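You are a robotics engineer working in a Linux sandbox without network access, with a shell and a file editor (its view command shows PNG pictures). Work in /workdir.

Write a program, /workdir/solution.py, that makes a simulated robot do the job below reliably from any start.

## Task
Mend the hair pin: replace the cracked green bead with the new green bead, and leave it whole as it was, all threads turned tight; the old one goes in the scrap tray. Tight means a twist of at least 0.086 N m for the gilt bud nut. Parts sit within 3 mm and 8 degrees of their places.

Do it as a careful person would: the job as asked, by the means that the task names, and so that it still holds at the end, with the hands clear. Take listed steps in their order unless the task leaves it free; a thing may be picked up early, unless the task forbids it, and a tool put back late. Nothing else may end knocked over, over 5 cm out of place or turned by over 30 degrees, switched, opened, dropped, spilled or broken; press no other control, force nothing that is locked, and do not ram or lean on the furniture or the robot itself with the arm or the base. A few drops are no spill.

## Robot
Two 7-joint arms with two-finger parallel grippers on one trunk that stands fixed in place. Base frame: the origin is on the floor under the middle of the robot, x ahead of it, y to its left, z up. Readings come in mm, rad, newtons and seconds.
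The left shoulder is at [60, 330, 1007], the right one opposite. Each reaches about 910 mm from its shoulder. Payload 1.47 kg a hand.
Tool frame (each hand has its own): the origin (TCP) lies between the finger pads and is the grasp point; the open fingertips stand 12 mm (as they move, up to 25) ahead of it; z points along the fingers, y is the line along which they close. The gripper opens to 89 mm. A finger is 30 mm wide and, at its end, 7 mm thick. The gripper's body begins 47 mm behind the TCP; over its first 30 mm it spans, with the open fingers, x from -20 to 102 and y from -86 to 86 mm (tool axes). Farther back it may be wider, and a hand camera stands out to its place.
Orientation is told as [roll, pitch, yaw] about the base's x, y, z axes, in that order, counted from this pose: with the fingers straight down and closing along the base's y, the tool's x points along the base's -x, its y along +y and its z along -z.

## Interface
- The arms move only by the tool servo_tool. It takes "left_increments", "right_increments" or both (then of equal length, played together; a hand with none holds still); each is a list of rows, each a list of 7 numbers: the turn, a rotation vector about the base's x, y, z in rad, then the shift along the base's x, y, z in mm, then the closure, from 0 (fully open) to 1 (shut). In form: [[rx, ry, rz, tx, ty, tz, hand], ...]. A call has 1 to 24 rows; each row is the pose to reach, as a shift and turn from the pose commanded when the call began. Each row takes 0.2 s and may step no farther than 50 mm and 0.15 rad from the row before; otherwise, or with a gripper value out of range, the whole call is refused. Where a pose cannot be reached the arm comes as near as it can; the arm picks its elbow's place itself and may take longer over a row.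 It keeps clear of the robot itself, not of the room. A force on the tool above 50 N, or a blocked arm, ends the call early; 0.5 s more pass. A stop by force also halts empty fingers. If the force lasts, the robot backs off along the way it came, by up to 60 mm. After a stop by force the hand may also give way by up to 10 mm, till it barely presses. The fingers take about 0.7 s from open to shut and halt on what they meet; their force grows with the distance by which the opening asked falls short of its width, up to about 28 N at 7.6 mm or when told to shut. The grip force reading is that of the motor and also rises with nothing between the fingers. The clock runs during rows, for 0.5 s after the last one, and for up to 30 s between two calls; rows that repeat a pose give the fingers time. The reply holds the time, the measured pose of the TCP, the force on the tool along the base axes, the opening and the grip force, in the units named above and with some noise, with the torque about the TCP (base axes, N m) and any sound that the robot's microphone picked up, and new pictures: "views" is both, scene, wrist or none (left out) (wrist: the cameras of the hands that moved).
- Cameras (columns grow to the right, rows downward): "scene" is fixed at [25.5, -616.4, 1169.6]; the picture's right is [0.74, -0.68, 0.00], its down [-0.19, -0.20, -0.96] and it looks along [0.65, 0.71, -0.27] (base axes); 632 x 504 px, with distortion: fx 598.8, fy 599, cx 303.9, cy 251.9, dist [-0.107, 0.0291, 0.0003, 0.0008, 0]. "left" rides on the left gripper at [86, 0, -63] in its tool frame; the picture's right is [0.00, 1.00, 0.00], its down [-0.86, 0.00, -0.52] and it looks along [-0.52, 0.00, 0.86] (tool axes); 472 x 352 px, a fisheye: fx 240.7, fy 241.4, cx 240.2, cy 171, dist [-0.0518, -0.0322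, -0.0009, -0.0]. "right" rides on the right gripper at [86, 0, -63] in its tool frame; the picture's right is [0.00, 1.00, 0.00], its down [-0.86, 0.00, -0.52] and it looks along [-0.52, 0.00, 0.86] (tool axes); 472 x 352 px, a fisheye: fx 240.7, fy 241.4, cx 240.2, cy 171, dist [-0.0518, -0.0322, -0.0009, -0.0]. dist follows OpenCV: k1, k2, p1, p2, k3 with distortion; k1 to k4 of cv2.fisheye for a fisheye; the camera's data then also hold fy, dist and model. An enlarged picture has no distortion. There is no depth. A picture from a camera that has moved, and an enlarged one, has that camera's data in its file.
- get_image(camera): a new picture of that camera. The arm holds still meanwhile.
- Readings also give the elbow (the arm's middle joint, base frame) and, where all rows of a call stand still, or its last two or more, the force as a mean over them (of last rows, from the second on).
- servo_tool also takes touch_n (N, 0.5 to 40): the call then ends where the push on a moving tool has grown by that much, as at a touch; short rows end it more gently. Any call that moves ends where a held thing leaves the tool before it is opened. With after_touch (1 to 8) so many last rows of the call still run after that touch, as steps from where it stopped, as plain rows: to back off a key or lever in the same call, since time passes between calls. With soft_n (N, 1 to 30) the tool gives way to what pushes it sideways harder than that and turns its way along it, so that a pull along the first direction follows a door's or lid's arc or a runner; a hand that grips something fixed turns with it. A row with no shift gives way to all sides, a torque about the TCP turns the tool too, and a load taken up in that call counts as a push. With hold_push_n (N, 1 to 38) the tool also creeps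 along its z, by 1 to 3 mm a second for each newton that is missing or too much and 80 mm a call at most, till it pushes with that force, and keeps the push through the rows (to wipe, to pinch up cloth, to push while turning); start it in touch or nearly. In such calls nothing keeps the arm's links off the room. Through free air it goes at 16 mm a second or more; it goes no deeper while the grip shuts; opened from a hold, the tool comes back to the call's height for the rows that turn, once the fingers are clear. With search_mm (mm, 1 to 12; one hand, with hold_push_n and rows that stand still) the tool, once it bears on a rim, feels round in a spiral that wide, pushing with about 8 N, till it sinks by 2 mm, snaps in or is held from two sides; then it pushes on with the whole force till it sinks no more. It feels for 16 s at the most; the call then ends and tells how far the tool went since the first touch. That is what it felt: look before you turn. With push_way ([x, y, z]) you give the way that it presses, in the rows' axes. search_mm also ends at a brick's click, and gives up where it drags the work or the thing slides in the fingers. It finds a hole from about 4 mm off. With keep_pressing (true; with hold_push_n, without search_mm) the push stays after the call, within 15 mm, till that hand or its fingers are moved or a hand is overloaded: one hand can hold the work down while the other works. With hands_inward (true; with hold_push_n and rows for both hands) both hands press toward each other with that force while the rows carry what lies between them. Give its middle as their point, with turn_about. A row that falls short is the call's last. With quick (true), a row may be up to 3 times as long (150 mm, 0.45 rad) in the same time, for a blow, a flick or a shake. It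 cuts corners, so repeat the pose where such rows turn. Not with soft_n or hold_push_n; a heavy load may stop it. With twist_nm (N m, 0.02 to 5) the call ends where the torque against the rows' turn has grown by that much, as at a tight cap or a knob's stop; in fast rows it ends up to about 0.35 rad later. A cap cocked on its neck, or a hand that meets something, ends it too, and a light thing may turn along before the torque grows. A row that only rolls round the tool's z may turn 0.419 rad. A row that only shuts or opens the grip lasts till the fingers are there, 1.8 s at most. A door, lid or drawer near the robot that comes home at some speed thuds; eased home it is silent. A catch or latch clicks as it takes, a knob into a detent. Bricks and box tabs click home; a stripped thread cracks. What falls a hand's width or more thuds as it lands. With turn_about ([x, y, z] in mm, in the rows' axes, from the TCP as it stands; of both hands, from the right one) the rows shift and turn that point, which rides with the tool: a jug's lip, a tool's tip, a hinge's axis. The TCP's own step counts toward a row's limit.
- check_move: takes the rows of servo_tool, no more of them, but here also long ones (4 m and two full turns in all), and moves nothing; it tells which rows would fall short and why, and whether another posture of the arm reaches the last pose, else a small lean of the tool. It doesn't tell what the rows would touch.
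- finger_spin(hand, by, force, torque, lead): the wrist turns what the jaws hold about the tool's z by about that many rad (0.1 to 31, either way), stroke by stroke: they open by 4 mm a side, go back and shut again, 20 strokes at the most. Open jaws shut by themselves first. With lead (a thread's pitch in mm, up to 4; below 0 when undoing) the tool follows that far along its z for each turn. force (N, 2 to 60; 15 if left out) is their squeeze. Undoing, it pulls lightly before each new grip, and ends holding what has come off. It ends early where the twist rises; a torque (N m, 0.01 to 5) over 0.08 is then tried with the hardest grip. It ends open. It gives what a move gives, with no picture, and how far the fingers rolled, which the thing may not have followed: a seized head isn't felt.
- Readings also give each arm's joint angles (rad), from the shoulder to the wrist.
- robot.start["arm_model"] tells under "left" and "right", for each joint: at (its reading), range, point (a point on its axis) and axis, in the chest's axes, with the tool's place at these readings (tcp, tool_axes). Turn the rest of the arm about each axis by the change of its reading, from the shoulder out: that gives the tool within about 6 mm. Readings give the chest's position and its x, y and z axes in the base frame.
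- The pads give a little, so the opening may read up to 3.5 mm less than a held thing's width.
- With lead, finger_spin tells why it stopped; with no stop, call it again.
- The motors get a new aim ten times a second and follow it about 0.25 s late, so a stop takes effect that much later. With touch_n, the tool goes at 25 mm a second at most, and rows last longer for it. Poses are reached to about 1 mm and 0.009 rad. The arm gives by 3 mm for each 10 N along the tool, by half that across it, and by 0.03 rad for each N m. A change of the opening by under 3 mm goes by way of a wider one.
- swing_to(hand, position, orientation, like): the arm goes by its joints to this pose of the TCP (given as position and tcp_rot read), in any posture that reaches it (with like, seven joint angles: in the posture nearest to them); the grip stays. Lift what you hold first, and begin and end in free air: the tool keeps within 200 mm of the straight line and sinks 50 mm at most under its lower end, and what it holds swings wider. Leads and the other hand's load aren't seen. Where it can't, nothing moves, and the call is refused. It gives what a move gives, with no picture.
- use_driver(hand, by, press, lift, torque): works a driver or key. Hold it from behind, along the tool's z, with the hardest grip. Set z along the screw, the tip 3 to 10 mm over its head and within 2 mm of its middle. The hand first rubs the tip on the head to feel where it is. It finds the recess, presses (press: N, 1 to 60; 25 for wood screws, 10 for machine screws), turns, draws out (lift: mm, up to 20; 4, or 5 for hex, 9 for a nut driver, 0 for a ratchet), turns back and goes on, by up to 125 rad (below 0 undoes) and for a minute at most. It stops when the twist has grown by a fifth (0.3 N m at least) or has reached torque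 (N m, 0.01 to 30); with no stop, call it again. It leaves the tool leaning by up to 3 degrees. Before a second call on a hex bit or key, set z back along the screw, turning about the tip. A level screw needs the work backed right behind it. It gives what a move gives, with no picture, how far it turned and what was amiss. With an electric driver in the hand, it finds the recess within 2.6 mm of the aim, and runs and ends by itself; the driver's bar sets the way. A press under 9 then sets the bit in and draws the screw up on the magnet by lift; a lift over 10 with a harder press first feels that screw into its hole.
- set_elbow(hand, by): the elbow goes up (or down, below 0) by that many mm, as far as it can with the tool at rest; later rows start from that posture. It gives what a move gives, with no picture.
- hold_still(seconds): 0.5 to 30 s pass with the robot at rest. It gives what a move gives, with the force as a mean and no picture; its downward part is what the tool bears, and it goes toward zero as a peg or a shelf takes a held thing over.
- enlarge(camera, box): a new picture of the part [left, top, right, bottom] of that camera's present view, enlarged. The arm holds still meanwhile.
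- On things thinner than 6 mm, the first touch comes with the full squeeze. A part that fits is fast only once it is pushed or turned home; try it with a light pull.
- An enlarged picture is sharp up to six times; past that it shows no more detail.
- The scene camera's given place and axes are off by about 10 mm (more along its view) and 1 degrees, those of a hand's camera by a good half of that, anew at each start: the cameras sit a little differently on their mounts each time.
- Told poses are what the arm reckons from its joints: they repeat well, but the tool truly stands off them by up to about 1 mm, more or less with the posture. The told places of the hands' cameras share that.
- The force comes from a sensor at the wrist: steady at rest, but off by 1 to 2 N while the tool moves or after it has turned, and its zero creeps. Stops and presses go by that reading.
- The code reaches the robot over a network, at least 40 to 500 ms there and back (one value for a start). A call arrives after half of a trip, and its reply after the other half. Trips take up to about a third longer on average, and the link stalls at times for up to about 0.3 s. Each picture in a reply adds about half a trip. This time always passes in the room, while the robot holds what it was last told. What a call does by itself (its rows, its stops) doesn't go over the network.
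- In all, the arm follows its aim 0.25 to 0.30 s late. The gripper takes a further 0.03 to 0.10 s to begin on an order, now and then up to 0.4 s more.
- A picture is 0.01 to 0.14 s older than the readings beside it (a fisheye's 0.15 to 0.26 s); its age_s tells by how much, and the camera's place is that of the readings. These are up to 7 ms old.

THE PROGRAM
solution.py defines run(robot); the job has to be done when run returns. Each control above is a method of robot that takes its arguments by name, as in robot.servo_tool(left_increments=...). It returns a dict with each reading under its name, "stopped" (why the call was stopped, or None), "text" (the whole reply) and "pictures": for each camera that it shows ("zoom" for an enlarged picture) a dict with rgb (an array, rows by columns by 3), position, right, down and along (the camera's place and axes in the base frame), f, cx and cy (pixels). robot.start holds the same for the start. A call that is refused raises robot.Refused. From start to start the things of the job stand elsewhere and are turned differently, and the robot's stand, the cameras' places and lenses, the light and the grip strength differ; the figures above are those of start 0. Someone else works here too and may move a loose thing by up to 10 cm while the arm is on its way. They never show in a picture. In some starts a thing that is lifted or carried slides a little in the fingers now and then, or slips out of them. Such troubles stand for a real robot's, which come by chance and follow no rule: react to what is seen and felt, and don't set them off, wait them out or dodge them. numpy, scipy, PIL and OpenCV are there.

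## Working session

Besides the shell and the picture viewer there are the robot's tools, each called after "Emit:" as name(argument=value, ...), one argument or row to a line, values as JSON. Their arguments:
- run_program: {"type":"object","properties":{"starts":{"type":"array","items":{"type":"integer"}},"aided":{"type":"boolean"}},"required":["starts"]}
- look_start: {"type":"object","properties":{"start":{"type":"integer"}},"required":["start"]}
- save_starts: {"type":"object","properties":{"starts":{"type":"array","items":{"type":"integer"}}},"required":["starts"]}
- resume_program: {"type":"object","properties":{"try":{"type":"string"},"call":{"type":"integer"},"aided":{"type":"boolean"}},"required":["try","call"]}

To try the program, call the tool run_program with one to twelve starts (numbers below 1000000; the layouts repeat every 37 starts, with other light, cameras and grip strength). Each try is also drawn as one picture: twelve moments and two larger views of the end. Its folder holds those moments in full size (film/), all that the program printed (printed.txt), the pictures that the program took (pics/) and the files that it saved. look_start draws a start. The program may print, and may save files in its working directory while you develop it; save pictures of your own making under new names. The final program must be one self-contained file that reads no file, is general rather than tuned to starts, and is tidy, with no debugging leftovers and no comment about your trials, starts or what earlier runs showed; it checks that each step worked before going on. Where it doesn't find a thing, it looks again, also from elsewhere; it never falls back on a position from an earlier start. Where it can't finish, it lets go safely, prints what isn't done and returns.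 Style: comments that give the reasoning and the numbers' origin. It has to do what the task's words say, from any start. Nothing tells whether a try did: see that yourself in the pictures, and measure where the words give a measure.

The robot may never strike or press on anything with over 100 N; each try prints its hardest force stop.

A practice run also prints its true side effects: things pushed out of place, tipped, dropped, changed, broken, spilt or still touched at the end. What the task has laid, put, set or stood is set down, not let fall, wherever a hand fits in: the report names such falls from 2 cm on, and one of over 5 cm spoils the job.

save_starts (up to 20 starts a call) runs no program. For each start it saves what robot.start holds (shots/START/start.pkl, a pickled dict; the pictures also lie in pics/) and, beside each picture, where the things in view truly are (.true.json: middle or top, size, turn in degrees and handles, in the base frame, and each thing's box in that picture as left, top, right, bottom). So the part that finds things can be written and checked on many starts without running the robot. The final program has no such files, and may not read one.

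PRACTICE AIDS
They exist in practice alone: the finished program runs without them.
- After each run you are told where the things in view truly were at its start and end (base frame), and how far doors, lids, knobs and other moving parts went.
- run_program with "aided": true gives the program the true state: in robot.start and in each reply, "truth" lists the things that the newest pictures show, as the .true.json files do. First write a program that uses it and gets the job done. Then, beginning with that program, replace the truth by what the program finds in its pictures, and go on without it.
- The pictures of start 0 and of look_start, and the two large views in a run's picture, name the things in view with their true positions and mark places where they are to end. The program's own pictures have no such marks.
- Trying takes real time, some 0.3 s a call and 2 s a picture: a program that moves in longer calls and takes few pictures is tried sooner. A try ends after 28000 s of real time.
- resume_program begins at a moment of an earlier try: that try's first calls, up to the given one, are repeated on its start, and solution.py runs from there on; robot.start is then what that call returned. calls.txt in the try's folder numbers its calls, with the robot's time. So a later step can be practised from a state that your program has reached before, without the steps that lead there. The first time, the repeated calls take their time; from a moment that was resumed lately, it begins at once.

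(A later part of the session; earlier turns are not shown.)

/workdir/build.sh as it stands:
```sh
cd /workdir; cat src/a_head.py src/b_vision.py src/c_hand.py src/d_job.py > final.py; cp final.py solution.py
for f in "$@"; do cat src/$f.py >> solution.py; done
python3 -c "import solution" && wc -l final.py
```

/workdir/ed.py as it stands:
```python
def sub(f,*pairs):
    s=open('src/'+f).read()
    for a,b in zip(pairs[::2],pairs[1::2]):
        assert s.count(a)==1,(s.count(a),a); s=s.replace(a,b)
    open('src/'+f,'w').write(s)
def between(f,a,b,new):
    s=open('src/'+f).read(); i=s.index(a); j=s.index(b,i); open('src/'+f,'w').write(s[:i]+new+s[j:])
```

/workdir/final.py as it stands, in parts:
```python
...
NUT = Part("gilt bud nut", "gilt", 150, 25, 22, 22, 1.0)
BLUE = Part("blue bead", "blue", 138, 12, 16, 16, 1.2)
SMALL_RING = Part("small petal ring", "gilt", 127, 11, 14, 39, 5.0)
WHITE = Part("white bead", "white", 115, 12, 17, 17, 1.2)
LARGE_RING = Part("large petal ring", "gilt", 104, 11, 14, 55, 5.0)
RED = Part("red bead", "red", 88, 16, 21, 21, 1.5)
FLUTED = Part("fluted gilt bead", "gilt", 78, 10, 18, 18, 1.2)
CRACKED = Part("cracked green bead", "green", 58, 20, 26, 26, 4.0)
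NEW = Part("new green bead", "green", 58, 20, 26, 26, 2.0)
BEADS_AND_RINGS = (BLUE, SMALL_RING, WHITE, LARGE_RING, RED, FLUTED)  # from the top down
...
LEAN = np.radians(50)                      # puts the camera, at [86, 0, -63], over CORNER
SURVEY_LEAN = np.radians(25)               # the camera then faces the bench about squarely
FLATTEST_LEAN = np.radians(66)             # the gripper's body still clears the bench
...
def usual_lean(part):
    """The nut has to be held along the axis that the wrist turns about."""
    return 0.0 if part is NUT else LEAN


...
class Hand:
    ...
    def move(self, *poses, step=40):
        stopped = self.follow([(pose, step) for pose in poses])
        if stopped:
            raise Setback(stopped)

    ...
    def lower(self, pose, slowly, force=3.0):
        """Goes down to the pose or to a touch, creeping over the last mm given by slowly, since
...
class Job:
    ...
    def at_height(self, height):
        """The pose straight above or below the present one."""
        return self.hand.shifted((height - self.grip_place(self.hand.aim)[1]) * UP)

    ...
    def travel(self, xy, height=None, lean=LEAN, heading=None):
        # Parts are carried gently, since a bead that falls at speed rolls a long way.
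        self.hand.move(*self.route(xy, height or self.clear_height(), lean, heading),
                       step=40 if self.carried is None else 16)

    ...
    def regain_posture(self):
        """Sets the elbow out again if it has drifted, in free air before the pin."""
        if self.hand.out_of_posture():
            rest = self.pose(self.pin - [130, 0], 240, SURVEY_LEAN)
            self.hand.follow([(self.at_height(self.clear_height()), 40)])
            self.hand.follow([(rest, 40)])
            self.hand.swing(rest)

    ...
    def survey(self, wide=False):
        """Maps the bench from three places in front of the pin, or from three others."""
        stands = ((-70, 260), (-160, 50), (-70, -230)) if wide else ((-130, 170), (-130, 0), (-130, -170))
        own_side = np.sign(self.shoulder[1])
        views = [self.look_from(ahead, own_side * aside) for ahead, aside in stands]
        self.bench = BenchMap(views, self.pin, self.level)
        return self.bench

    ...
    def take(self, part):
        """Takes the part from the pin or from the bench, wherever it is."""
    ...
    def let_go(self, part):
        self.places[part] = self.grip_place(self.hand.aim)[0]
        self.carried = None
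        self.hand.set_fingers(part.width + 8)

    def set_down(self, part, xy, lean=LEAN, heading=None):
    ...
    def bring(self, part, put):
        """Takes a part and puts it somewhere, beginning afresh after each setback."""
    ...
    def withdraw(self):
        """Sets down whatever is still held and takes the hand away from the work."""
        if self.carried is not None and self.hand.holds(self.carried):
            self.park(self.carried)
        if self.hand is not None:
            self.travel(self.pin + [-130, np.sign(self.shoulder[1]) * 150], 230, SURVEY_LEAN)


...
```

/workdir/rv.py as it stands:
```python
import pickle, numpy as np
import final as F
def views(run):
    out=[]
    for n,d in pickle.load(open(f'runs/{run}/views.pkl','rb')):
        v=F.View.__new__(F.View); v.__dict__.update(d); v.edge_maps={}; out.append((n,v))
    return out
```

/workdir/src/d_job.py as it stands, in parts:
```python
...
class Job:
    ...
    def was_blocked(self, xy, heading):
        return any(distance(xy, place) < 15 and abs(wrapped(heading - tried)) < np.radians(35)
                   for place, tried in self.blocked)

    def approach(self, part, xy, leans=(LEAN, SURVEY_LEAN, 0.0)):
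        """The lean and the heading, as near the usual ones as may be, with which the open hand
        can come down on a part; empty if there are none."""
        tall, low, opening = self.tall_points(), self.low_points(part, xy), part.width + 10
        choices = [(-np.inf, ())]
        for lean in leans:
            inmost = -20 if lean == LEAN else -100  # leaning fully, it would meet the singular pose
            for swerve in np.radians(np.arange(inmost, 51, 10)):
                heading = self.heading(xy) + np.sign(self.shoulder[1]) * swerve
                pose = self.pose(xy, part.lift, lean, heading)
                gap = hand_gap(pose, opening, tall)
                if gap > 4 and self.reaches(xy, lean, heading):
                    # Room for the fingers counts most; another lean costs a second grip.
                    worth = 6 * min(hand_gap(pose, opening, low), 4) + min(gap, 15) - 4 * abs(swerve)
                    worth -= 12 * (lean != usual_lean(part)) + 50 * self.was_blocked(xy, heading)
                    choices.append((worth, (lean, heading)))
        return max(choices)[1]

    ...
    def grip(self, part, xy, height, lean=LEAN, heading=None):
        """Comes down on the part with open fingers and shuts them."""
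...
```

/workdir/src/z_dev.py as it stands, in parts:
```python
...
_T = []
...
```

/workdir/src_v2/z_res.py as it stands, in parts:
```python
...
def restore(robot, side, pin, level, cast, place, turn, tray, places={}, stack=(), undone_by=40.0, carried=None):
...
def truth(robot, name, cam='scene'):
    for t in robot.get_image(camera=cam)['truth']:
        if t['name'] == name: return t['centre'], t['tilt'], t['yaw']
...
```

```bash
cd /workdir; for f in runs/0{08,09,22,31,34}_*/trace.txt; do if grep -q "left the" $f; then echo "== $f"; grep -v "fit_level\|set_fingers\|approach\|lower(" $f | grep -B2 -A3 "left the" | cut -c1-130; fi; done
```

```text
== runs/008_start37/trace.txt
28 224s free_spot(gilt bud nut) -> [613.27, -262.41] 
29 !! heard: thud
29 !! stopped in row 9 (right hand): the held thing left the tool; the commanded pose is now the measured one
30 228s free_heading(gilt bud nut [612.68, -262.09] 32 0.87) -> -0.26 
38 238s free_heading(gilt bud nut [619.27, -290.41] 32 0.87) -> -0.31 
40 242s locate(gilt bud nut) -> [617.38, -291.1] 
== runs/022_start57/trace.txt
186 578s take(large petal ring) -> None 
187 !! heard: thud
187 !! stopped in row 8 (right hand): the held thing left the tool; the commanded pose is now the measured one
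192 593s find_lying(large petal ring [695.1, -301.38, 719.72]) -> None 
202 615s locate(large petal ring) -> ([718.92, -355.72] None) 
205 621s take(large petal ring) -> None 
== runs/031_start53/trace.txt
41 251s free_spot(blue bead 0.87) -> [676.84, 140.37] 
42 !! heard: thud
42 !! stopped in row 10 (left hand): the held thing left the tool; the commanded pose is now the measured one
47 265s find_lying(blue bead [676.71, 139.68, 719.78]) -> None 
57 284s find_lying(blue bead [680.84, 90.37, 719.78]) -> ([679.31, 89.02] (1.57 -2.83)) 
57 284s locate(blue bead) -> ([679.31, 89.02] (1.57 -2.83)) 
== runs/031_start64/trace.txt
98 346s take(fluted gilt bead) -> None 
98 346s free_spot(fluted gilt bead 0.87) -> [613.0, -320.42] 
100 !! stopped in row 2 (right hand): the held thing left the tool; the commanded pose is now the measured one
104 356s find_lying(fluted gilt bead [613.35, -320.44, 719.95]) -> None 
114 374s locate(fluted gilt bead) -> ([579.26, -309.5] None) 
117 379s take(fluted gilt bead) -> None 
== runs/031_start71/trace.txt
143 477s take(fluted gilt bead) -> None 
144 !! heard: thud
144 !! stopped in row 15 (right hand): the held thing left the tool; the commanded pose is now the measured one
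149 492s find_lying(fluted gilt bead [622.6, 146.37, 718.43]) -> None 
159 511s locate(fluted gilt bead) -> ([612.26, 161.57] None) 
162 517s take(fluted gilt bead) -> None 
== runs/034_start80/trace.txt
184 532s locate(large petal ring) -> ([677.31, 135.4] None) 
187 538s take(large petal ring) -> None 
188 !! stopped in row 9 (right hand): the held thing left the tool; the commanded pose is now the measured one
192 547s locate(large petal ring) -> ([678.38, 133.13] None) 
195 553s take(large petal ring) -> None 
198 559s seen_in_hand(large petal ring) -> [0.1, 0.42] 
```

Emit:
run_program(
  starts=[53,60,63,73],
)

```text
start 53: the program ran to its end; ended at 889 s after 276 calls; force stops 0; side effects: none; picture: runs/035_start53/film.png
truly, at the start (base frame, mm): gilt foot cup middle [675.0, 20.0, 773.0], turned -90.0 degrees; new green bead middle [583.0, 130.0, 730.0], turned -43.0 degrees; fluted gilt bead middle [675.0, 20.0, 803.0], turned -90.0 degrees; red bead middle [675.0, 20.0, 816.0], turned -90.0 degrees; large petal ring middle [675.0, 20.0, 829.0], turned -90.0 degrees; white bead middle [675.0, 20.0, 841.0], turned -90.0 degrees; small petal ring middle [675.0, 20.0, 852.0], turned -90.0 degrees; blue bead middle [675.0, 20.0, 864.0], turned -90.0 degrees; gilt bud nut middle [675.0, 20.0, 882.0], turned -90.0 degrees; cracked green bead middle [675.0, 20.0, 788.0], turned -90.0 degrees; pin scrap top [690.0, -180.0, 724.0], turned -90.0 degrees
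truly, at the end (base frame, mm): gilt foot cup middle [675.0, 20.0, 773.0], turned -90.0 degrees; new green bead middle [675.0, 20.0, 788.0], turned -49.0 degrees; fluted gilt bead middle [675.0, 20.0, 803.0], turned -89.0 degrees; red bead middle [675.0, 20.0, 816.0], turned -90.0 degrees; large petal ring middle [675.0, 20.0, 829.0], turned -90.0 degrees; white bead middle [675.0, 20.0, 841.0], turned -89.0 degrees; small petal ring middle [675.0, 20.0, 852.0], turned -89.0 degrees; blue bead middle [675.0, 20.0, 864.0], turned -88.0 degrees; gilt bud nut middle [675.0, 20.0, 882.0], turned -155.0 degrees; cracked green bead middle [689.0, -180.0, 734.0], turned -102.0 degrees; pin scrap top [690.0, -180.0, 724.0], turned -90.0 degrees; hair pin leaflet middle [846.0, 18.0, 853.0], turned -91.0 degrees; iron wire spool middle [815.0, 310.0, 738.0], turned -90.0 degrees; steel casting flask middle [705.0, 485.0, 795.0], turned -90.0 degrees; copper wire spool middle [810.0, 395.0, 738.0], turned -90.0 degrees; vice screw bar middle [350.0, -625.0, 866.0], turned to 0.0 degrees (shut 0.0, open 200.0)
truly, parts that move: vice screw bar turns from 0 (shut) to 200 (open) degrees: 0 at the start, 0 to 0 on the way, 0 at the end
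Trying again, as stopped in row 9 (left hand): the held thing left the tool; the commanded pose is now the measured one.
The hair pin is mended, and the cracked bead is in the scrap tray.

start 60: the program ran to its end; ended at 874 s after 266 calls; force stops 0; side effects: none; picture: runs/035_start60/film.png
truly, at the start (base frame, mm): gilt foot cup middle [675.0, -80.0, 773.0], turned -90.0 degrees; new green bead middle [567.0, 79.0, 730.0], turned 126.0 degrees; fluted gilt bead middle [675.0, -80.0, 803.0], turned -90.0 degrees; red bead middle [675.0, -80.0, 816.0], turned -90.0 degrees; large petal ring middle [675.0, -80.0, 829.0], turned -90.0 degrees; white bead middle [675.0, -80.0, 841.0], turned -90.0 degrees; small petal ring middle [675.0, -80.0, 852.0], turned -90.0 degrees; blue bead middle [675.0, -80.0, 864.0], turned -90.0 degrees; gilt bud nut middle [675.0, -80.0, 882.0], turned -90.0 degrees; cracked green bead middle [675.0, -80.0, 788.0], turned -90.0 degrees; pin scrap top [570.0, -53.0, 724.0], turned 106.0 degrees
truly, at the end (base frame, mm): gilt foot cup middle [675.0, -80.0, 773.0], turned -90.0 degrees; new green bead middle [675.0, -80.0, 788.0], turned 109.0 degrees; fluted gilt bead middle [675.0, -80.0, 803.0], turned -90.0 degrees; red bead middle [675.0, -80.0, 816.0], turned -90.0 degrees; large petal ring middle [675.0, -80.0, 829.0], turned -91.0 degrees; white bead middle [675.0, -80.0, 841.0], turned -90.0 degrees; small petal ring middle [675.0, -80.0, 852.0], turned -91.0 degrees; blue bead middle [675.0, -81.0, 864.0], turned -90.0 degrees; gilt bud nut middle [675.0, -80.0, 882.0], turned 17.0 degrees; cracked green bead middle [569.0, -52.0, 734.0], turned -84.0 degrees; pin scrap top [570.0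, -53.0, 724.0], turned 106.0 degrees; scrap tray middle [570.0, -53.0, 730.0], turned 106.0 degrees; hair pin leaflet middle [825.0, -77.0, 853.0], turned -88.0 degrees; steel wire spool middle [815.0, -375.0, 738.0], turned -90.0 degrees; brass wire spool middle [895.0, -365.0, 738.0], turned -90.0 degrees
The hair pin is mended, and the cracked bead is in the scrap tray.

start 63: the program ran to its end; ended at 840 s after 258 calls; force stops 0; side effects: none; picture: runs/035_start63/film.png
truly, at the start (base frame, mm): gilt foot cup middle [675.0, 120.0, 773.0], turned -90.0 degrees; new green bead middle [559.0, 158.0, 730.0], turned 101.0 degrees; fluted gilt bead middle [675.0, 120.0, 803.0], turned -90.0 degrees; red bead middle [675.0, 120.0, 816.0], turned -90.0 degrees; large petal ring middle [675.0, 120.0, 829.0], turned -90.0 degrees; white bead middle [675.0, 120.0, 841.0], turned -90.0 degrees; small petal ring middle [675.0, 120.0, 852.0], turned -90.0 degrees; blue bead middle [675.0, 120.0, 864.0], turned -90.0 degrees; gilt bud nut middle [675.0, 120.0, 882.0], turned -90.0 degrees; cracked green bead middle [675.0, 120.0, 788.0], turned -90.0 degrees; pin scrap top [612.0, 53.0, 724.0], turned -81.0 degrees
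truly, at the end (base frame, mm): gilt foot cup middle [675.0, 120.0, 773.0], turned -90.0 degrees; new green bead middle [676.0, 120.0, 788.0], turned 101.0 degrees; fluted gilt bead middle [675.0, 120.0, 803.0], turned -88.0 degrees; red bead middle [675.0, 120.0, 816.0], turned -92.0 degrees; large petal ring middle [675.0, 120.0, 829.0], turned -91.0 degrees; white bead middle [675.0, 120.0, 841.0], turned -92.0 degrees; small petal ring middle [675.0, 120.0, 852.0], turned -90.0 degrees; blue bead middle [675.0, 120.0, 864.0], turned -90.0 degrees; gilt bud nut middle [675.0, 120.0, 882.0], turned -169.0 degrees; cracked green bead middle [611.0, 54.0, 734.0], turned -99.0 degrees; pin scrap top [612.0, 53.0, 724.0], turned -81.0 degrees; scrap tray middle [612.0, 53.0, 730.0], turned -81.0 degrees; vice screw bar middle [350.0, -525.0, 866.0], turned to 0.0 degrees (shut 0.0, open 200.0); hair pin leaflet middle [832.0, 119.0, 853.0], turned -93.0 degrees; iron wire spool middle [815.0, 410.0, 738.0], turned -90.0 degrees; vice jaw middle [350.0, -600.0, 890.0], slid to 0.0 (shut 0.0, open 80.0)
truly, parts that move: vice screw bar turns from 0 (shut) to 200 (open) degrees: 0 at the start, 0 to 0 on the way, 0 at the end; vice jaw slides from 0 (shut) to 80 (open) mm: 0 at the start, 0 to 0 on the way, 0 at the end
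The hair pin is mended, and the cracked bead is in the scrap tray.

start 73: the program ran to its end; ended at 899 s after 267 calls; force stops 0; side effects: none; picture: runs/035_start73/film.png
truly, at the start (base frame, mm): gilt foot cup middle [675.0, 20.0, 773.0], turned -90.0 degrees; new green bead middle [692.0, 99.0, 730.0], turned 115.0 degrees; fluted gilt bead middle [675.0, 20.0, 803.0], turned -90.0 degrees; red bead middle [675.0, 20.0, 816.0], turned -90.0 degrees; large petal ring middle [675.0, 20.0, 829.0], turned -90.0 degrees; white bead middle [675.0, 20.0, 841.0], turned -90.0 degrees; small petal ring middle [675.0, 20.0, 852.0], turned -90.0 degrees; blue bead middle [675.0, 20.0, 864.0], turned -90.0 degrees; gilt bud nut middle [675.0, 20.0, 882.0], turned -90.0 degrees; cracked green bead middle [675.0, 20.0, 788.0], turned -90.0 degrees; pin scrap top [690.0, -180.0, 724.0], turned -90.0 degrees
truly, at the end (base frame, mm): gilt foot cup middle [675.0, 20.0, 773.0], turned -90.0 degrees; new green bead middle [675.0, 20.0, 788.0], turned 118.0 degrees; fluted gilt bead middle [675.0, 20.0, 803.0], turned -90.0 degrees; red bead middle [675.0, 19.0, 816.0], turned -85.0 degrees; large petal ring middle [675.0, 20.0, 829.0], turned -89.0 degrees; white bead middle [675.0, 20.0, 841.0], turned -88.0 degrees; small petal ring middle [675.0, 20.0, 852.0], turned -89.0 degrees; blue bead middle [675.0, 20.0, 864.0], turned -88.0 degrees; gilt bud nut middle [675.0, 20.0, 882.0], turned -153.0 degrees; cracked green bead middle [691.0, -178.0, 734.0], turned -102.0 degrees; pin scrap top [690.0, -180.0, 724.0], turned -90.0 degrees; hair pin leaflet middle [846.0, 20.0, 853.0], turned -90.0 degrees; iron wire spool middle [815.0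, 310.0, 738.0], turned -90.0 degrees; steel casting flask middle [705.0, 485.0, 795.0], turned -90.0 degrees; copper wire spool middle [810.0, 395.0, 738.0], turned -90.0 degrees; vice screw bar middle [350.0, -625.0, 866.0], turned to 0.0 degrees (shut 0.0, open 200.0)
truly, parts that move: vice screw bar turns from 0 (shut) to 200 (open) degrees: 0 at the start, 0 to 0 on the way, 0 at the end
The hair pin is mended, and the cracked bead is in the scrap tray.
```

```bash
cd /workdir; cat src/x5.py src/x7.py; grep -v "fit_level\|set_fingers\|approach" runs/035_start53/trace.txt | grep -B2 -A12 "left the" | cut -c1-150; grep -v "fit_level\|set_fingers" runs/031_start53/trace.txt | grep -A22 "left the" | cut -c1-150
```

```text
def _run(robot):
    j = restore(robot, *S46, stack=(*BEADS_AND_RINGS, NEW), carried=NUT, places={CRACKED: [691, -177]}); h = j.hand
    j.survey(); j.overview = j.bench
    for part, xy, lean, hd in ((NUT, [600, 230], 66, 50), (BLUE, [640, 310], -25, -10), (SMALL_RING, [725, 200], 50, 25), (WHITE, [570, 100], -30, 60),
                               (LARGE_RING, [590, -180], 50, 0), (RED, [570, 330], -30, 40), (FLUTED, [550, 170], -38, 0), (NEW, [590, -70], -30, -30)):
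        try:
            if j.carried is None: j.regain_posture(); j.take(part)
            j.travel(np.array(xy, float), 50, np.radians(lean), np.radians(hd)); h.lower(j.at_height(-5), slowly=30)
        except Setback as e: print(e)
        j.let_go(part); h.move(j.at_height(180))
        _T.append('LAID %s' % (truth(robot, part.name, 'left'),))
    for _, _, part, put in j.steps()[8:-1]:
        j.bring(part, put); _T.append('DONE %s' % (truth(robot, part.name, 'left'),))
    j.withdraw()
def _run(robot):
    j = restore(robot, *S46, stack=(*BEADS_AND_RINGS, NEW), carried=NUT, places={CRACKED: [691, -177]}); h = j.hand
    j.set_down(NUT, np.array([540., -130.]), 0.0)
    j.survey(); j.overview = j.bench
    for k, part in enumerate((*BEADS_AND_RINGS, NEW)):
        for height in (() if part.span > part.width else (171, 171, 100) * 2):
            try:
                j.regain_posture(); j.take(part)
                j.travel(np.array([650., 150.]), height)
                cl = 1 - (part.width + 12) / FULL_OPENING
                rows = [[0, 0, 0, 0, 16 * (i + 1) * (height > 150), -16 * (i + 1) * (height < 150) * (i < 3) - 48 * (height < 150) * (i >= 3), 1.0 if i < 2 * (height > 150) else cl] for i in range(7)]
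                h.reply = robot.servo_tool(left_increments=rows); h.aim = h.measured(); h.opening = part.width + 12; j.carried = None
                j.travel(np.array([560., 200.]), 215, SURVEY_LEAN)
                t = truth(robot, part.name, 'left'); _T.append('DROP %s %d %s' % (part.name, height, t))
                if t is None or t[0][2] < 700: break
                j.places[part] = np.array(t[0][:2])
            except Setback as e:
                print(e)
                if j.carried: j.let_go(part)
        else:
            try:
                j.take(part); j.set_down(part, np.array([535. + 55 * (k % 2), 30. - 55 * (k // 2)]))
            except Setback as e:
                print(e)
                if j.carried: j.let_go(part)
69 303s seen_on_pin(large petal ring) -> True 
72 309s lower(([664.62, 20.47, 856.68] <a>)) -> 0.02 ([664.1, 20.2, 856.7] F [-0.1, -0.2, 0.0] 24.00 )
74 !! stopped in row 9 (left hand): the held thing left the tool; the commanded pose is now the measured one
74 313s take(large petal ring) RAISED stopped in row 9 (left hand): the held thing left the tool; the commanded pose is now the measured one
77 316s seen_on_pin(large petal ring) -> True 
80 322s lower(([664.62, 20.47, 856.68] <a>)) -> 0.32 ([664.6, 20.6, 857.0] F [-0.1, -0.1, 0.0] 24.00 )
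82 325s take(large petal ring) -> None 
82 325s free_spot(large petal ring 0.87) -> [676.48, 235.64] 
84 335s lower(([666.88, 233.39, 749.69] <a>)) -> 3.71 ([666.9, 233.3, 753.4] F [0.2, -0.2, 0.1] 13.90 stopped in row 16 (left hand): the force on the 
86 337s bring(large petal ring .) -> None (-0.45 0.68 0.70 2.04 -2.18 0.68 2.19)
88 340s seen_on_pin(red bead) -> True 
91 347s lower(([664.62, 20.47, 837.18] <a>)) -> -0.08 ([664.8, 20.4, 837.1] F [-0.2, 0.0, 0.2] 30.80 )
93 351s take(red bead) -> None 
93 351s free_spot(red bead 0.87) -> [612.48, -188.36] 
95 361s lower(([603.34, -184.85, 746.18] <a>)) -> 3.02 ([603.0, -184.7, 749.2] F [0.1, -0.6, 0.4] 20.40 stopped in row 17 (left hand): the force on th
97 363s bring(red bead .) -> None (0.25 1.06 0.76 1.49 -2.03 0.70 1.76)
42 !! stopped in row 10 (left hand): the held thing left the tool; the commanded pose is now the measured one
43 255s approach(blue bead [676.71, 139.68] (0.87)) -> (0.87 0.08) 
46 265s lower(([666.85, 138.84, 787.66] <a>)) -> 0.44 ([667.5, 139.5, 788.1] F [0.2, 0.1, 0.1] 30.00 )
47 265s find_lying(blue bead [676.71, 139.68, 719.78]) -> None 
53 272s approach(blue bead [680.84, 90.37]) -> (0.87 -0.33) 
53 272s approach(blue bead [812.84, 166.37]) -> () 
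53 272s approach(blue bead [812.84, 196.37]) -> () 
53 272s approach(blue bead [680.84, 90.37] (0.87)) -> (0.87 -0.33) 
56 284s lower(([671.49, 93.61, 787.66] <a>)) -> 0.54 ([671.6, 93.7, 788.2] F [0.0, 0.3, 0.0] 30.00 )
57 284s find_lying(blue bead [680.84, 90.37, 719.78]) -> ([679.31, 89.02] (1.57 -2.83)) 
57 284s locate(blue bead) -> ([679.31, 89.02] (1.57 -2.83)) 
57 284s stand_up(blue bead [679.31, 89.02] 1.57 -2.83) -> False 
57 284s approach(blue bead [679.31, 89.02]) -> (0.87 -0.34) 
59 289s lower(([669.98, 92.29, 748.86] <a>)) -> 4.44 ([670.3, 92.6, 753.3] F [0.2, 0.3, 0.4] 25.90 stopped in row 12 (left hand): the force on the too
59 289s take(blue bead) RAISED something is in the way of the blue bead
59 289s approach(blue bead [679.31, 89.02] (0.87)) -> (0.87 -0.34) 
61 291s lower(([669.98, 92.29, 787.66] <a>)) -> 0.14 ([670.0, 91.9, 787.8] F [0.0, 0.0, -0.1] 30.00 )
62 291s find_lying(blue bead [679.31, 89.02, 719.78]) -> ([679.53, 89.12] (1.57 -2.83)) 
62 291s locate(blue bead) -> ([679.53, 89.12] (1.57 -2.83)) 
62 291s stand_up(blue bead [679.53, 89.12] 1.57 -2.83) -> False 
62 291s approach(blue bead [679.53, 89.12]) -> (0.87 -0.34) 
64 295s lower(([670.19, 92.38, 748.86] <a>)) -> 4.84 ([670.4, 92.4, 753.7] F [-0.2, 0.5, 0.7] 25.60 stopped in row 11 (left hand): the force on the to
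64 295s take(blue bead) RAISED something is in the way of the blue bead
```

```bash
cd /workdir; python3 sv.py runs/031_start53 pics/b53.png 57 2>&1 | tail -3; cat sv.py
```

```text
    for n,d in pickle.load(open(f'runs/{run}/views.pkl','rb')):
                           ~~~~^^^^^^^^^^^^^^^^^^^^^^^^^^^^^^
FileNotFoundError: [Errno 2] No such file or directory: 'runs/runs/031_start53/views.pkl'
import rv, cv2, numpy as np, sys
V=dict(rv.views(sys.argv[1])); ims=[]
for n in map(int,sys.argv[3:]):
    im=cv2.resize(V[n].rgb,(320,320)).copy(); cv2.putText(im,str(n),(5,20),0,0.6,(255,255,0),2); ims.append(im)
while len(ims)%4: ims.append(ims[0]*0)
cv2.imwrite('pics/'+sys.argv[2],np.vstack([np.hstack(ims[i:i+4]) for i in range(0,len(ims),4)])[...,::-1])
```

```bash
cd /workdir; cat > src/x10.py <<'EOF'
def _run(robot):
    j = restore(robot, *S46, stack=(*BEADS_AND_RINGS, NEW), carried=NUT, places={CRACKED: [691, -177]}); h = j.hand
    j.set_down(NUT, np.array([560., -130.]), 0.0)
    j.survey(); j.overview = j.bench
    for part, xy, lean, hd in ((BLUE, [675, 86], 50, -10), (SMALL_RING, [670, 80], 50, -10), (WHITE, [675, -45], 50, -10),
                               (LARGE_RING, [632, 20], 50, -10), (RED, [672, 66], 50, -10), (FLUTED, [638, 20], 50, -10), (NEW, [690, -52], 50, -10)):
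        try:
            j.regain_posture(); j.take(part)
            j.travel(np.array(xy, float), 60, np.radians(lean), np.radians(hd)); h.lower(j.at_height(5.5 + part.lift), slowly=30)
        except Setback as e: print(e)
        j.let_go(part); h.move(j.at_height(180))
        _T.append('LAID %s %s' % (part.name, truth(robot, part.name, 'left'),))
        try: j.bring(part, j.park)
        except Setback as e: print(e)
        _T.append('DONE %s' % (truth(robot, part.name, 'left'),))
    j.withdraw()
EOF
sh build.sh z_dev z_res x10
```

```text
1211 final.py
```

Emit:
resume_program(
  try="009_start46",
  call=217,
  aided=true,
)

```text
start 46: the program ran to its end; ended at 1163 s after 322 calls; force stops 0; side effects: none; picture: runs/036_start46/film.png
truly, at the start (base frame, mm): gilt foot cup middle [675.0, 20.0, 773.0], turned -90.0 degrees; new green bead middle [673.0, 319.0, 730.0], turned -165.0 degrees; fluted gilt bead middle [675.0, 20.0, 803.0], turned -90.0 degrees; red bead middle [675.0, 20.0, 816.0], turned -90.0 degrees; large petal ring middle [675.0, 20.0, 829.0], turned -90.0 degrees; white bead middle [675.0, 20.0, 841.0], turned -90.0 degrees; small petal ring middle [675.0, 20.0, 852.0], turned -90.0 degrees; blue bead middle [675.0, 20.0, 864.0], turned -90.0 degrees; gilt bud nut middle [675.0, 20.0, 882.0], turned -90.0 degrees; cracked green bead middle [675.0, 20.0, 788.0], turned -90.0 degrees; pin scrap top [690.0, -180.0, 724.0], turned -90.0 degrees
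truly, at the end (base frame, mm): gilt foot cup middle [675.0, 20.0, 773.0], turned -89.0 degrees; new green bead middle [677.0, 261.0, 730.0], turned 164.0 degrees; fluted gilt bead middle [635.0, 19.0, 725.0], turned -85.0 degrees; red bead middle [669.0, 66.0, 736.0], turned -94.0 degrees; large petal ring middle [614.0, -156.0, 725.0], turned -126.0 degrees; white bead middle [646.0, 205.0, 726.0], turned 100.0 degrees; small petal ring middle [660.0, -91.0, 725.0], turned -79.0 degrees; blue bead middle [677.0, 157.0, 726.0], turned -73.0 degrees; gilt bud nut middle [560.0, -130.0, 732.0], turned -100.0 degrees; cracked green bead middle [691.0, -177.0, 734.0], turned -98.0 degrees; pin scrap top [690.0, -180.0, 724.0], turned -90.0 degrees; hair pin leaflet middle [849.0, 25.0, 853.0], turned -90.0 degrees; iron wire spool middle [815.0, 310.0, 738.0], turned -90.0 degrees; steel casting flask middle [705.0, 485.0, 795.0], turned -90.0 degrees; copper wire spool middle [810.0, 395.0, 738.0], turned -90.0 degrees; vice screw bar middle [350.0, -625.0, 866.0], turned to 0.0 degrees (shut 0.0, open 200.0)
truly, parts that move: vice screw bar turns from 0 (shut) to 200 (open) degrees: 0 at the start, 0 to 0 on the way, 0 at the end
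Trying again, as something is in the way of the blue bead.
Trying again, as something is in the way of the white bead.
Trying again, as the hand has no room to take the red bead.
Trying again, as the hand has no room to take the red bead.
Trying again, as the hand has no room to take the red bead.
Trying again, as the hand has no room to take the red bead.
Trying again, as the hand has no room to take the red bead.
Trying again, as the hand has no room to take the red bead.
6 tries with the red bead failed
Trying again, as the fluted gilt bead is not to be found.
Trying again, as the fluted gilt bead is not to be found.
Trying again, as the fluted gilt bead is not to be found.
Trying again, as the fluted gilt bead is not to be found.
Trying again, as the fluted gilt bead is not to be found.
Trying again, as the fluted gilt bead is not to be found.
6 tries with the fluted gilt bead failed
Trying again, as something is in the way of the new green bead.
```

```bash
cd /workdir; grep -v "fit_level\|set_fingers" runs/036_start46/trace.txt | grep -A9 "LAID" | cut -c1-150 | head -80
```

```text
LAID blue bead ([676.0, 85.0, 726.0], 0, -97.0)
24 619s approach(blue bead [675.07, 86.02] (0.87)) -> (0.87 -0.34) 
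25 truth blue bead [676.0, 85.0, 726.0] tilt 0 yaw -97.0
26 truth blue bead [676.0, 85.0, 726.0] tilt 0 yaw -97.0
27 truth blue bead [676.0, 85.0, 726.0] tilt 0 yaw -97.0
27 630s lower(([665.75, 89.35, 788.06] <a>)) -> 0.24 ([665.3, 88.5, 788.3] F [0.3, -0.1, 0.0] 30.00 )
28 truth blue bead [676.0, 85.0, 726.0] tilt 0 yaw -97.0
28 630s locate(blue bead) -> ([675.82, 85.47] None) 
28 630s approach(blue bead [675.82, 85.47]) -> (0.87 -0.34) 
29 truth blue bead [676.0, 85.0, 726.0] tilt 0 yaw -97.0
--
LAID small petal ring ([671.0, 83.0, 729.0], 24, -86.0)
59 684s approach(small petal ring [670.0, 80.0] (0.87)) -> (0.87 -0.35) 
60 truth small petal ring [671.0, 83.0, 729.0] tilt 24 yaw -86.0
61 truth small petal ring [671.0, 83.0, 729.0] tilt 24 yaw -86.0
62 truth small petal ring [671.0, 83.0, 729.0] tilt 24 yaw -86.0
62 694s lower(([660.72, 83.43, 788.06] <a>)) -> 0.14 ([661.1, 83.3, 788.2] F [0.1, 0.1, -0.1] 28.10 )
63 truth small petal ring [671.0, 83.0, 729.0] tilt 24 yaw -86.0
63 694s approach(small petal ring [671.21, 85.08] (0.87)) -> (0.87 -0.35) 
64 truth small petal ring [671.0, 83.0, 729.0] tilt 24 yaw -86.0
65 truth small petal ring [671.0, 83.0, 729.0] tilt 24 yaw -86.0
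--
LAID white bead ([741.0, -79.0, 726.0], 0, 101.0)
87 736s approach(white bead [674.46, -45.75] (0.87)) -> (0.87 0.53) 
88 truth white bead [741.0, -79.0, 726.0] tilt 0 yaw 101.0
89 truth white bead [741.0, -79.0, 726.0] tilt 0 yaw 101.0
90 truth white bead [741.0, -79.0, 726.0] tilt 0 yaw 101.0
90 746s lower(([665.94, -50.78, 788.06] <a>)) -> 0.24 ([666.4, -50.3, 788.3] F [0.1, -0.2, 0.0] 30.70 )
91 truth white bead [741.0, -79.0, 726.0] tilt 0 yaw 101.0
91 746s find_lying(white bead [674.46, -45.75, 720.18]) -> None 
92 truth white bead [741.0, -79.0, 726.0] tilt 0 yaw 101.0
93 truth white bead [741.0, -79.0, 726.0] tilt 0 yaw 101.0
--
LAID large petal ring ([627.0, 24.0, 727.0], 10, -113.0)
155 892s approach(large petal ring [631.96, 21.01] (0.87)) -> () 
156 truth large petal ring [627.0, 24.0, 727.0] tilt 10 yaw -113.0
157 truth large petal ring [627.0, 24.0, 727.0] tilt 10 yaw -113.0
157 894s approach(large petal ring [626.12, 25.94] (0.87)) -> (0.87 -0.11) 
158 truth large petal ring [627.0, 24.0, 727.0] tilt 10 yaw -113.0
159 truth large petal ring [627.0, 24.0, 727.0] tilt 10 yaw -113.0
160 truth large petal ring [627.0, 24.0, 727.0] tilt 10 yaw -113.0
160 904s lower(([616.29, 27.01, 788.06] <a>)) -> -0.36 ([616.8, 27.2, 787.7] F [0.7, -0.1, -0.1] 28.10 )
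161 truth large petal ring [627.0, 24.0, 727.0] tilt 10 yaw -113.0
--
LAID red bead ([669.0, 66.0, 736.0], 21, -94.0)
183 950s approach(red bead [671.68, 65.84] (0.87)) -> () 
184 truth red bead [669.0, 66.0, 736.0] tilt 21 yaw -94.0
185 truth red bead [669.0, 66.0, 736.0] tilt 21 yaw -94.0
185 952s approach(red bead [667.25, 67.63] (0.87)) -> () 
186 truth red bead [669.0, 66.0, 736.0] tilt 21 yaw -94.0
187 truth red bead [669.0, 66.0, 736.0] tilt 21 yaw -94.0
187 954s locate(red bead) -> ([667.27, 67.57] None) 
187 954s approach(red bead [667.27, 67.57]) -> () 
187 954s take(red bead) RAISED the hand has no room to take the red bead
--
LAID fluted gilt bead ([635.0, 19.0, 725.0], 0, -85.0)
213 truth fluted gilt bead [635.0, 19.0, 725.0] tilt 0 yaw -85.0
214 truth fluted gilt bead [635.0, 19.0, 725.0] tilt 0 yaw -85.0
215 truth fluted gilt bead [635.0, 19.0, 725.0] tilt 0 yaw -85.0
216 truth fluted gilt bead [635.0, 19.0, 725.0] tilt 0 yaw -85.0
217 truth fluted gilt bead [635.0, 19.0, 725.0] tilt 0 yaw -85.0
218 truth fluted gilt bead [635.0, 19.0, 725.0] tilt 0 yaw -85.0
218 993s approach(fluted gilt bead [634.59, 20.74]) -> () 
218 993s approach(fluted gilt bead [808.59, 86.74]) -> () 
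218 993s approach(fluted gilt bead [806.59, 58.74]) -> () 
--
LAID new green bead ([691.0, -51.0, 730.0], 0, 156.0)
299 1116s approach(new green bead [690.12, -51.97] (0.87)) -> (0.87 0.19) 
300 truth new green bead [691.0, -51.0, 730.0] tilt 0 yaw 156.0
301 truth new green bead [691.0, -51.0, 730.0] tilt 0 yaw 156.0
302 truth new green bead [691.0, -51.0, 730.0] tilt 0 yaw 156.0
302 1126s lower(([680.4, -53.82, 788.06] <a>)) -> -0.06 ([680.7, -53.6, 788.0] F [-0.3, 0.3, -0.2] 39.10 )
303 truth new green bead [691.0, -51.0, 730.0] tilt 0 yaw 156.0
303 1126s locate(new green bead) -> ([691.38, -51.26] None) 
303 1126s approach(new green bead [691.38, -51.26]) -> (0.87 0.19) 
304 truth new green bead [691.0, -51.0, 730.0] tilt 0 yaw 156.0
```

View /workdir/runs/036_start46/film.png

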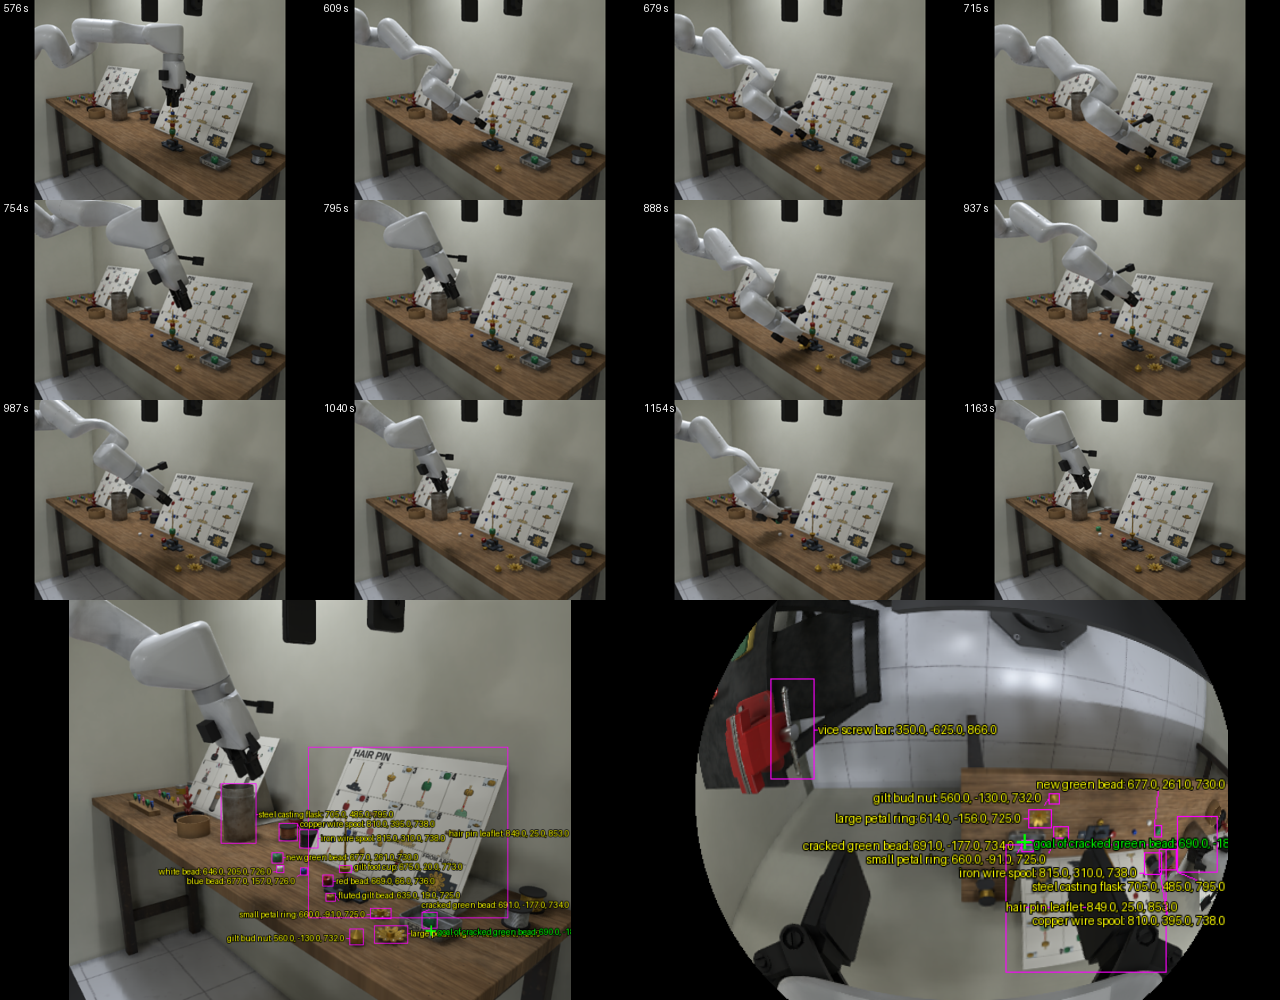

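```bash
cd /workdir; cat t6.py; cat rv.py; python3 - <<'EOF'
import rv
V=rv.views('036_start46'); print([(n,v.rgb.shape[0]) for n,v in V if 180<n<222])
EOF
```

```text
import numpy as np, final as F, rv, time
V=dict(rv.views('009_start46'))
j=F.Job(None); j.pin=np.array([675.,20.]); j.level=720.; j.shoulder=np.array([60.,330]); j.tray=np.array([690,-178.])
j.bench=F.BenchMap([V[n] for n in V if n<=11],j.pin,j.level)
out={}
for part,stack,leans in ((F.RED,[F.FLUTED,F.NEW],(50,25,0)),(F.BLUE,[*F.BEADS_AND_RINGS[1:],F.NEW],(50,25,0)),(F.BLUE,[*F.BEADS_AND_RINGS[1:],F.NEW],(50,25,0,66))):
    j.stack=stack; T=j.tall_points(); j.tall_points=lambda:T
    for x in range(755,610,-10):
        out[x]=out.get(x,'')+'  '+''.join('P' if (abs(x-675)<30 and abs(y-20)<40) or (abs(x-675)<18 and abs(y-20)<62) else (lambda w:'#' if not w else {50:'.',25:'o',0:'0',66:'6'}[round(np.degrees(w[0]))])(j.approach(part,np.array([x,y],float),np.radians(leans))) for y in range(150,-120,-10))
    del j.tall_points
for x in out: print(x,out[x])
import pickle, numpy as np
import final as F
def views(run):
    out=[]
    for n,d in pickle.load(open(f'runs/{run}/views.pkl','rb')):
        v=F.View.__new__(F.View); v.__dict__.update(d); v.edge_maps={}; out.append((n,v))
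    return out
[(185, 472), (187, 472), (189, 472), (191, 472), (193, 472), (195, 472), (197, 472), (200, 472), (201, 352), (214, 352), (216, 352), (218, 352), (220, 352)]
```

```bash
cd /workdir; python3 - <<'EOF'
from ed import *
sub('src/d_job.py','leans=(LEAN, SURVEY_LEAN, 0.0)):','leans=(LEAN, SURVEY_LEAN, 0.0, FLATTEST_LEAN)):','inmost = -20 if lean == LEAN else -100','inmost = -20 if lean >= LEAN else -100')
EOF
sh build.sh; python3 t6.py; python3 sv.py 036_start46 b36.png 185 187 200 201
```

```text
1211 final.py
755   ###########################  ###########################  ###########################
745   ..#######################..  ...#######################.  ..666##################666.
735   .......##############......  .....################......  ...666666##########66666666
725   ......############.#.......  .....o###############......  .....666666#######666......
715   .......oo#########.........  .....oo############.#......  .....66666########6.6......
705   ........###########........  ......o############........  ......666##########........
695   ........##PPPPPPP##........  .......###PPPPPPP##........  .....6666#PPPPPPP##........
685   .....0.PPPPPPPPPPPPP.......  .......PPPPPPPPPPPPP.......  .....66PPPPPPPPPPPPP.......
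675   .......PPPPPPPPPPPPP.......  .......PPPPPPPPPPPPP.......  .....66PPPPPPPPPPPPP.......
665   .......PPPPPPPPPPPPP.......  .......PPPPPPPPPPPPP.......  .....66PPPPPPPPPPPPP6......
655   ........##PPPPPPP#.........  ........##PPPPPPP##........  ......6666PPPPPPP#6........
645   .........#######...........  .........########..........  ........666#####666........
635   ............###............  ..........######...........  ..........666#66...........
625   ...........................  ...........................  ...........................
615   ...........................  ...........................  ...........................Traceback (most recent call last):
  File "<stdin>", line 2, in <module>
  File "/workdir/ed.py", line 2, in sub
    s=open('src/'+f).read()
      ~~~~^^^^^^^^^^
FileNotFoundError: [Errno 2] No such file or directory: 'src/src/d_job.py'
```

View /workdir/pics/b36.png

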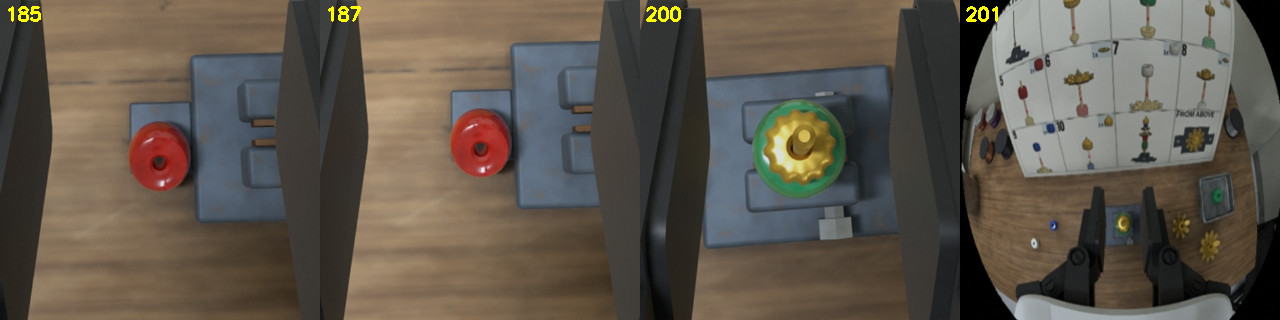

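```bash
cd /workdir; python3 - <<'EOF'
from ed import *
sub('d_job.py','leans=(LEAN, SURVEY_LEAN, 0.0)):','leans=(LEAN, SURVEY_LEAN, 0.0, FLATTEST_LEAN)):','inmost = -20 if lean == LEAN else -100','inmost = -20 if lean >= LEAN else -100',
'''                    # Room for the fingers counts most; another lean costs a second grip.
''','''                    # Room for the fingers counts most. Another lean costs a second grip, and the
                    # flattest, which brings the gripper's body near the bench, is a last resort.
''',
'''                    worth -= 12 * (lean != usual_lean(part)) + 50 * self.was_blocked(xy, heading)
                    choices.append((worth, (lean, heading)))''',
'''                    worth -= 12 * (lean != usual_lean(part)) + 30 * (lean == FLATTEST_LEAN)
                    choices.append((worth - 50 * self.was_blocked(xy, heading), (lean, heading)))''')
EOF
sed -i 's/for part, xy, lean, hd in (.*/for part, xy, lean, hd in ((BLUE, [640, 45], 50, -10), (SMALL_RING, [620, -40], 50, -10), (WHITE, [735, -50], 66, 20),/; s/^  *(LARGE_RING.*/        (LARGE_RING, [640, 120], 50, -10), (RED, [645, 62], 50, -10), (FLUTED, [638, 20], 50, -10), (NEW, [715, 90], 60, -20)):/' src/x10.py; sh build.sh z_dev z_res x10
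```

```text
1212 final.py
```

Emit:
resume_program(
  try="009_start46",
  call=217,
  aided=true,
)

```text
start 46: the program ran to its end; ended at 1079 s after 260 calls; force stops 1, the hardest at 50 N; side effects: none; picture: runs/037_start46/film.png
truly, at the start (base frame, mm): gilt foot cup middle [675.0, 20.0, 773.0], turned -90.0 degrees; new green bead middle [673.0, 319.0, 730.0], turned -165.0 degrees; fluted gilt bead middle [675.0, 20.0, 803.0], turned -90.0 degrees; red bead middle [675.0, 20.0, 816.0], turned -90.0 degrees; large petal ring middle [675.0, 20.0, 829.0], turned -90.0 degrees; white bead middle [675.0, 20.0, 841.0], turned -90.0 degrees; small petal ring middle [675.0, 20.0, 852.0], turned -90.0 degrees; blue bead middle [675.0, 20.0, 864.0], turned -90.0 degrees; gilt bud nut middle [675.0, 20.0, 882.0], turned -90.0 degrees; cracked green bead middle [675.0, 20.0, 788.0], turned -90.0 degrees; pin scrap top [690.0, -180.0, 724.0], turned -90.0 degrees
truly, at the end (base frame, mm): gilt foot cup middle [675.0, 20.0, 773.0], turned -89.0 degrees; new green bead middle [629.0, 236.0, 730.0], turned 179.0 degrees; fluted gilt bead middle [613.0, -227.0, 725.0], turned 136.0 degrees; red bead middle [613.0, -163.0, 728.0], turned -89.0 degrees; large petal ring middle [675.0, 177.0, 725.0], turned -66.0 degrees; white bead middle [737.0, -50.0, 726.0], turned -59.0 degrees; small petal ring middle [612.0, 125.0, 725.0], turned -76.0 degrees; blue bead middle [661.0, -99.0, 726.0], turned -77.0 degrees; gilt bud nut middle [560.0, -130.0, 732.0], turned -100.0 degrees; cracked green bead middle [691.0, -177.0, 734.0], turned -98.0 degrees; pin scrap top [690.0, -180.0, 724.0], turned -90.0 degrees; hair pin leaflet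 middle [847.0, 25.0, 853.0], turned -91.0 degrees; iron wire spool middle [815.0, 310.0, 738.0], turned -90.0 degrees; steel casting flask middle [705.0, 485.0, 795.0], turned -90.0 degrees; copper wire spool middle [810.0, 395.0, 738.0], turned -90.0 degrees; vice screw bar middle [350.0, -625.0, 866.0], turned to 0.0 degrees (shut 0.0, open 200.0)
truly, parts that move: vice screw bar turns from 0 (shut) to 200 (open) degrees: 0 at the start, 0 to 0 on the way, 0 at the end
Trying again, as the small petal ring did not get down to its place.
Trying again, as the hand has no room to take the white bead.
Trying again, as the hand has no room to take the white bead.
Trying again, as the hand has no room to take the white bead.
Trying again, as the hand has no room to take the white bead.
Trying again, as the hand has no room to take the white bead.
Trying again, as the hand has no room to take the white bead.
6 tries with the white bead failed
stopped in row 9 (left hand): the force on the tool passed its limit at 50 N (the readings are from after the stop); the commanded pose is now the measured one
Trying again, as stopped in row 21 (left hand): the held thing left the tool; the commanded pose is now the measured one.
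```

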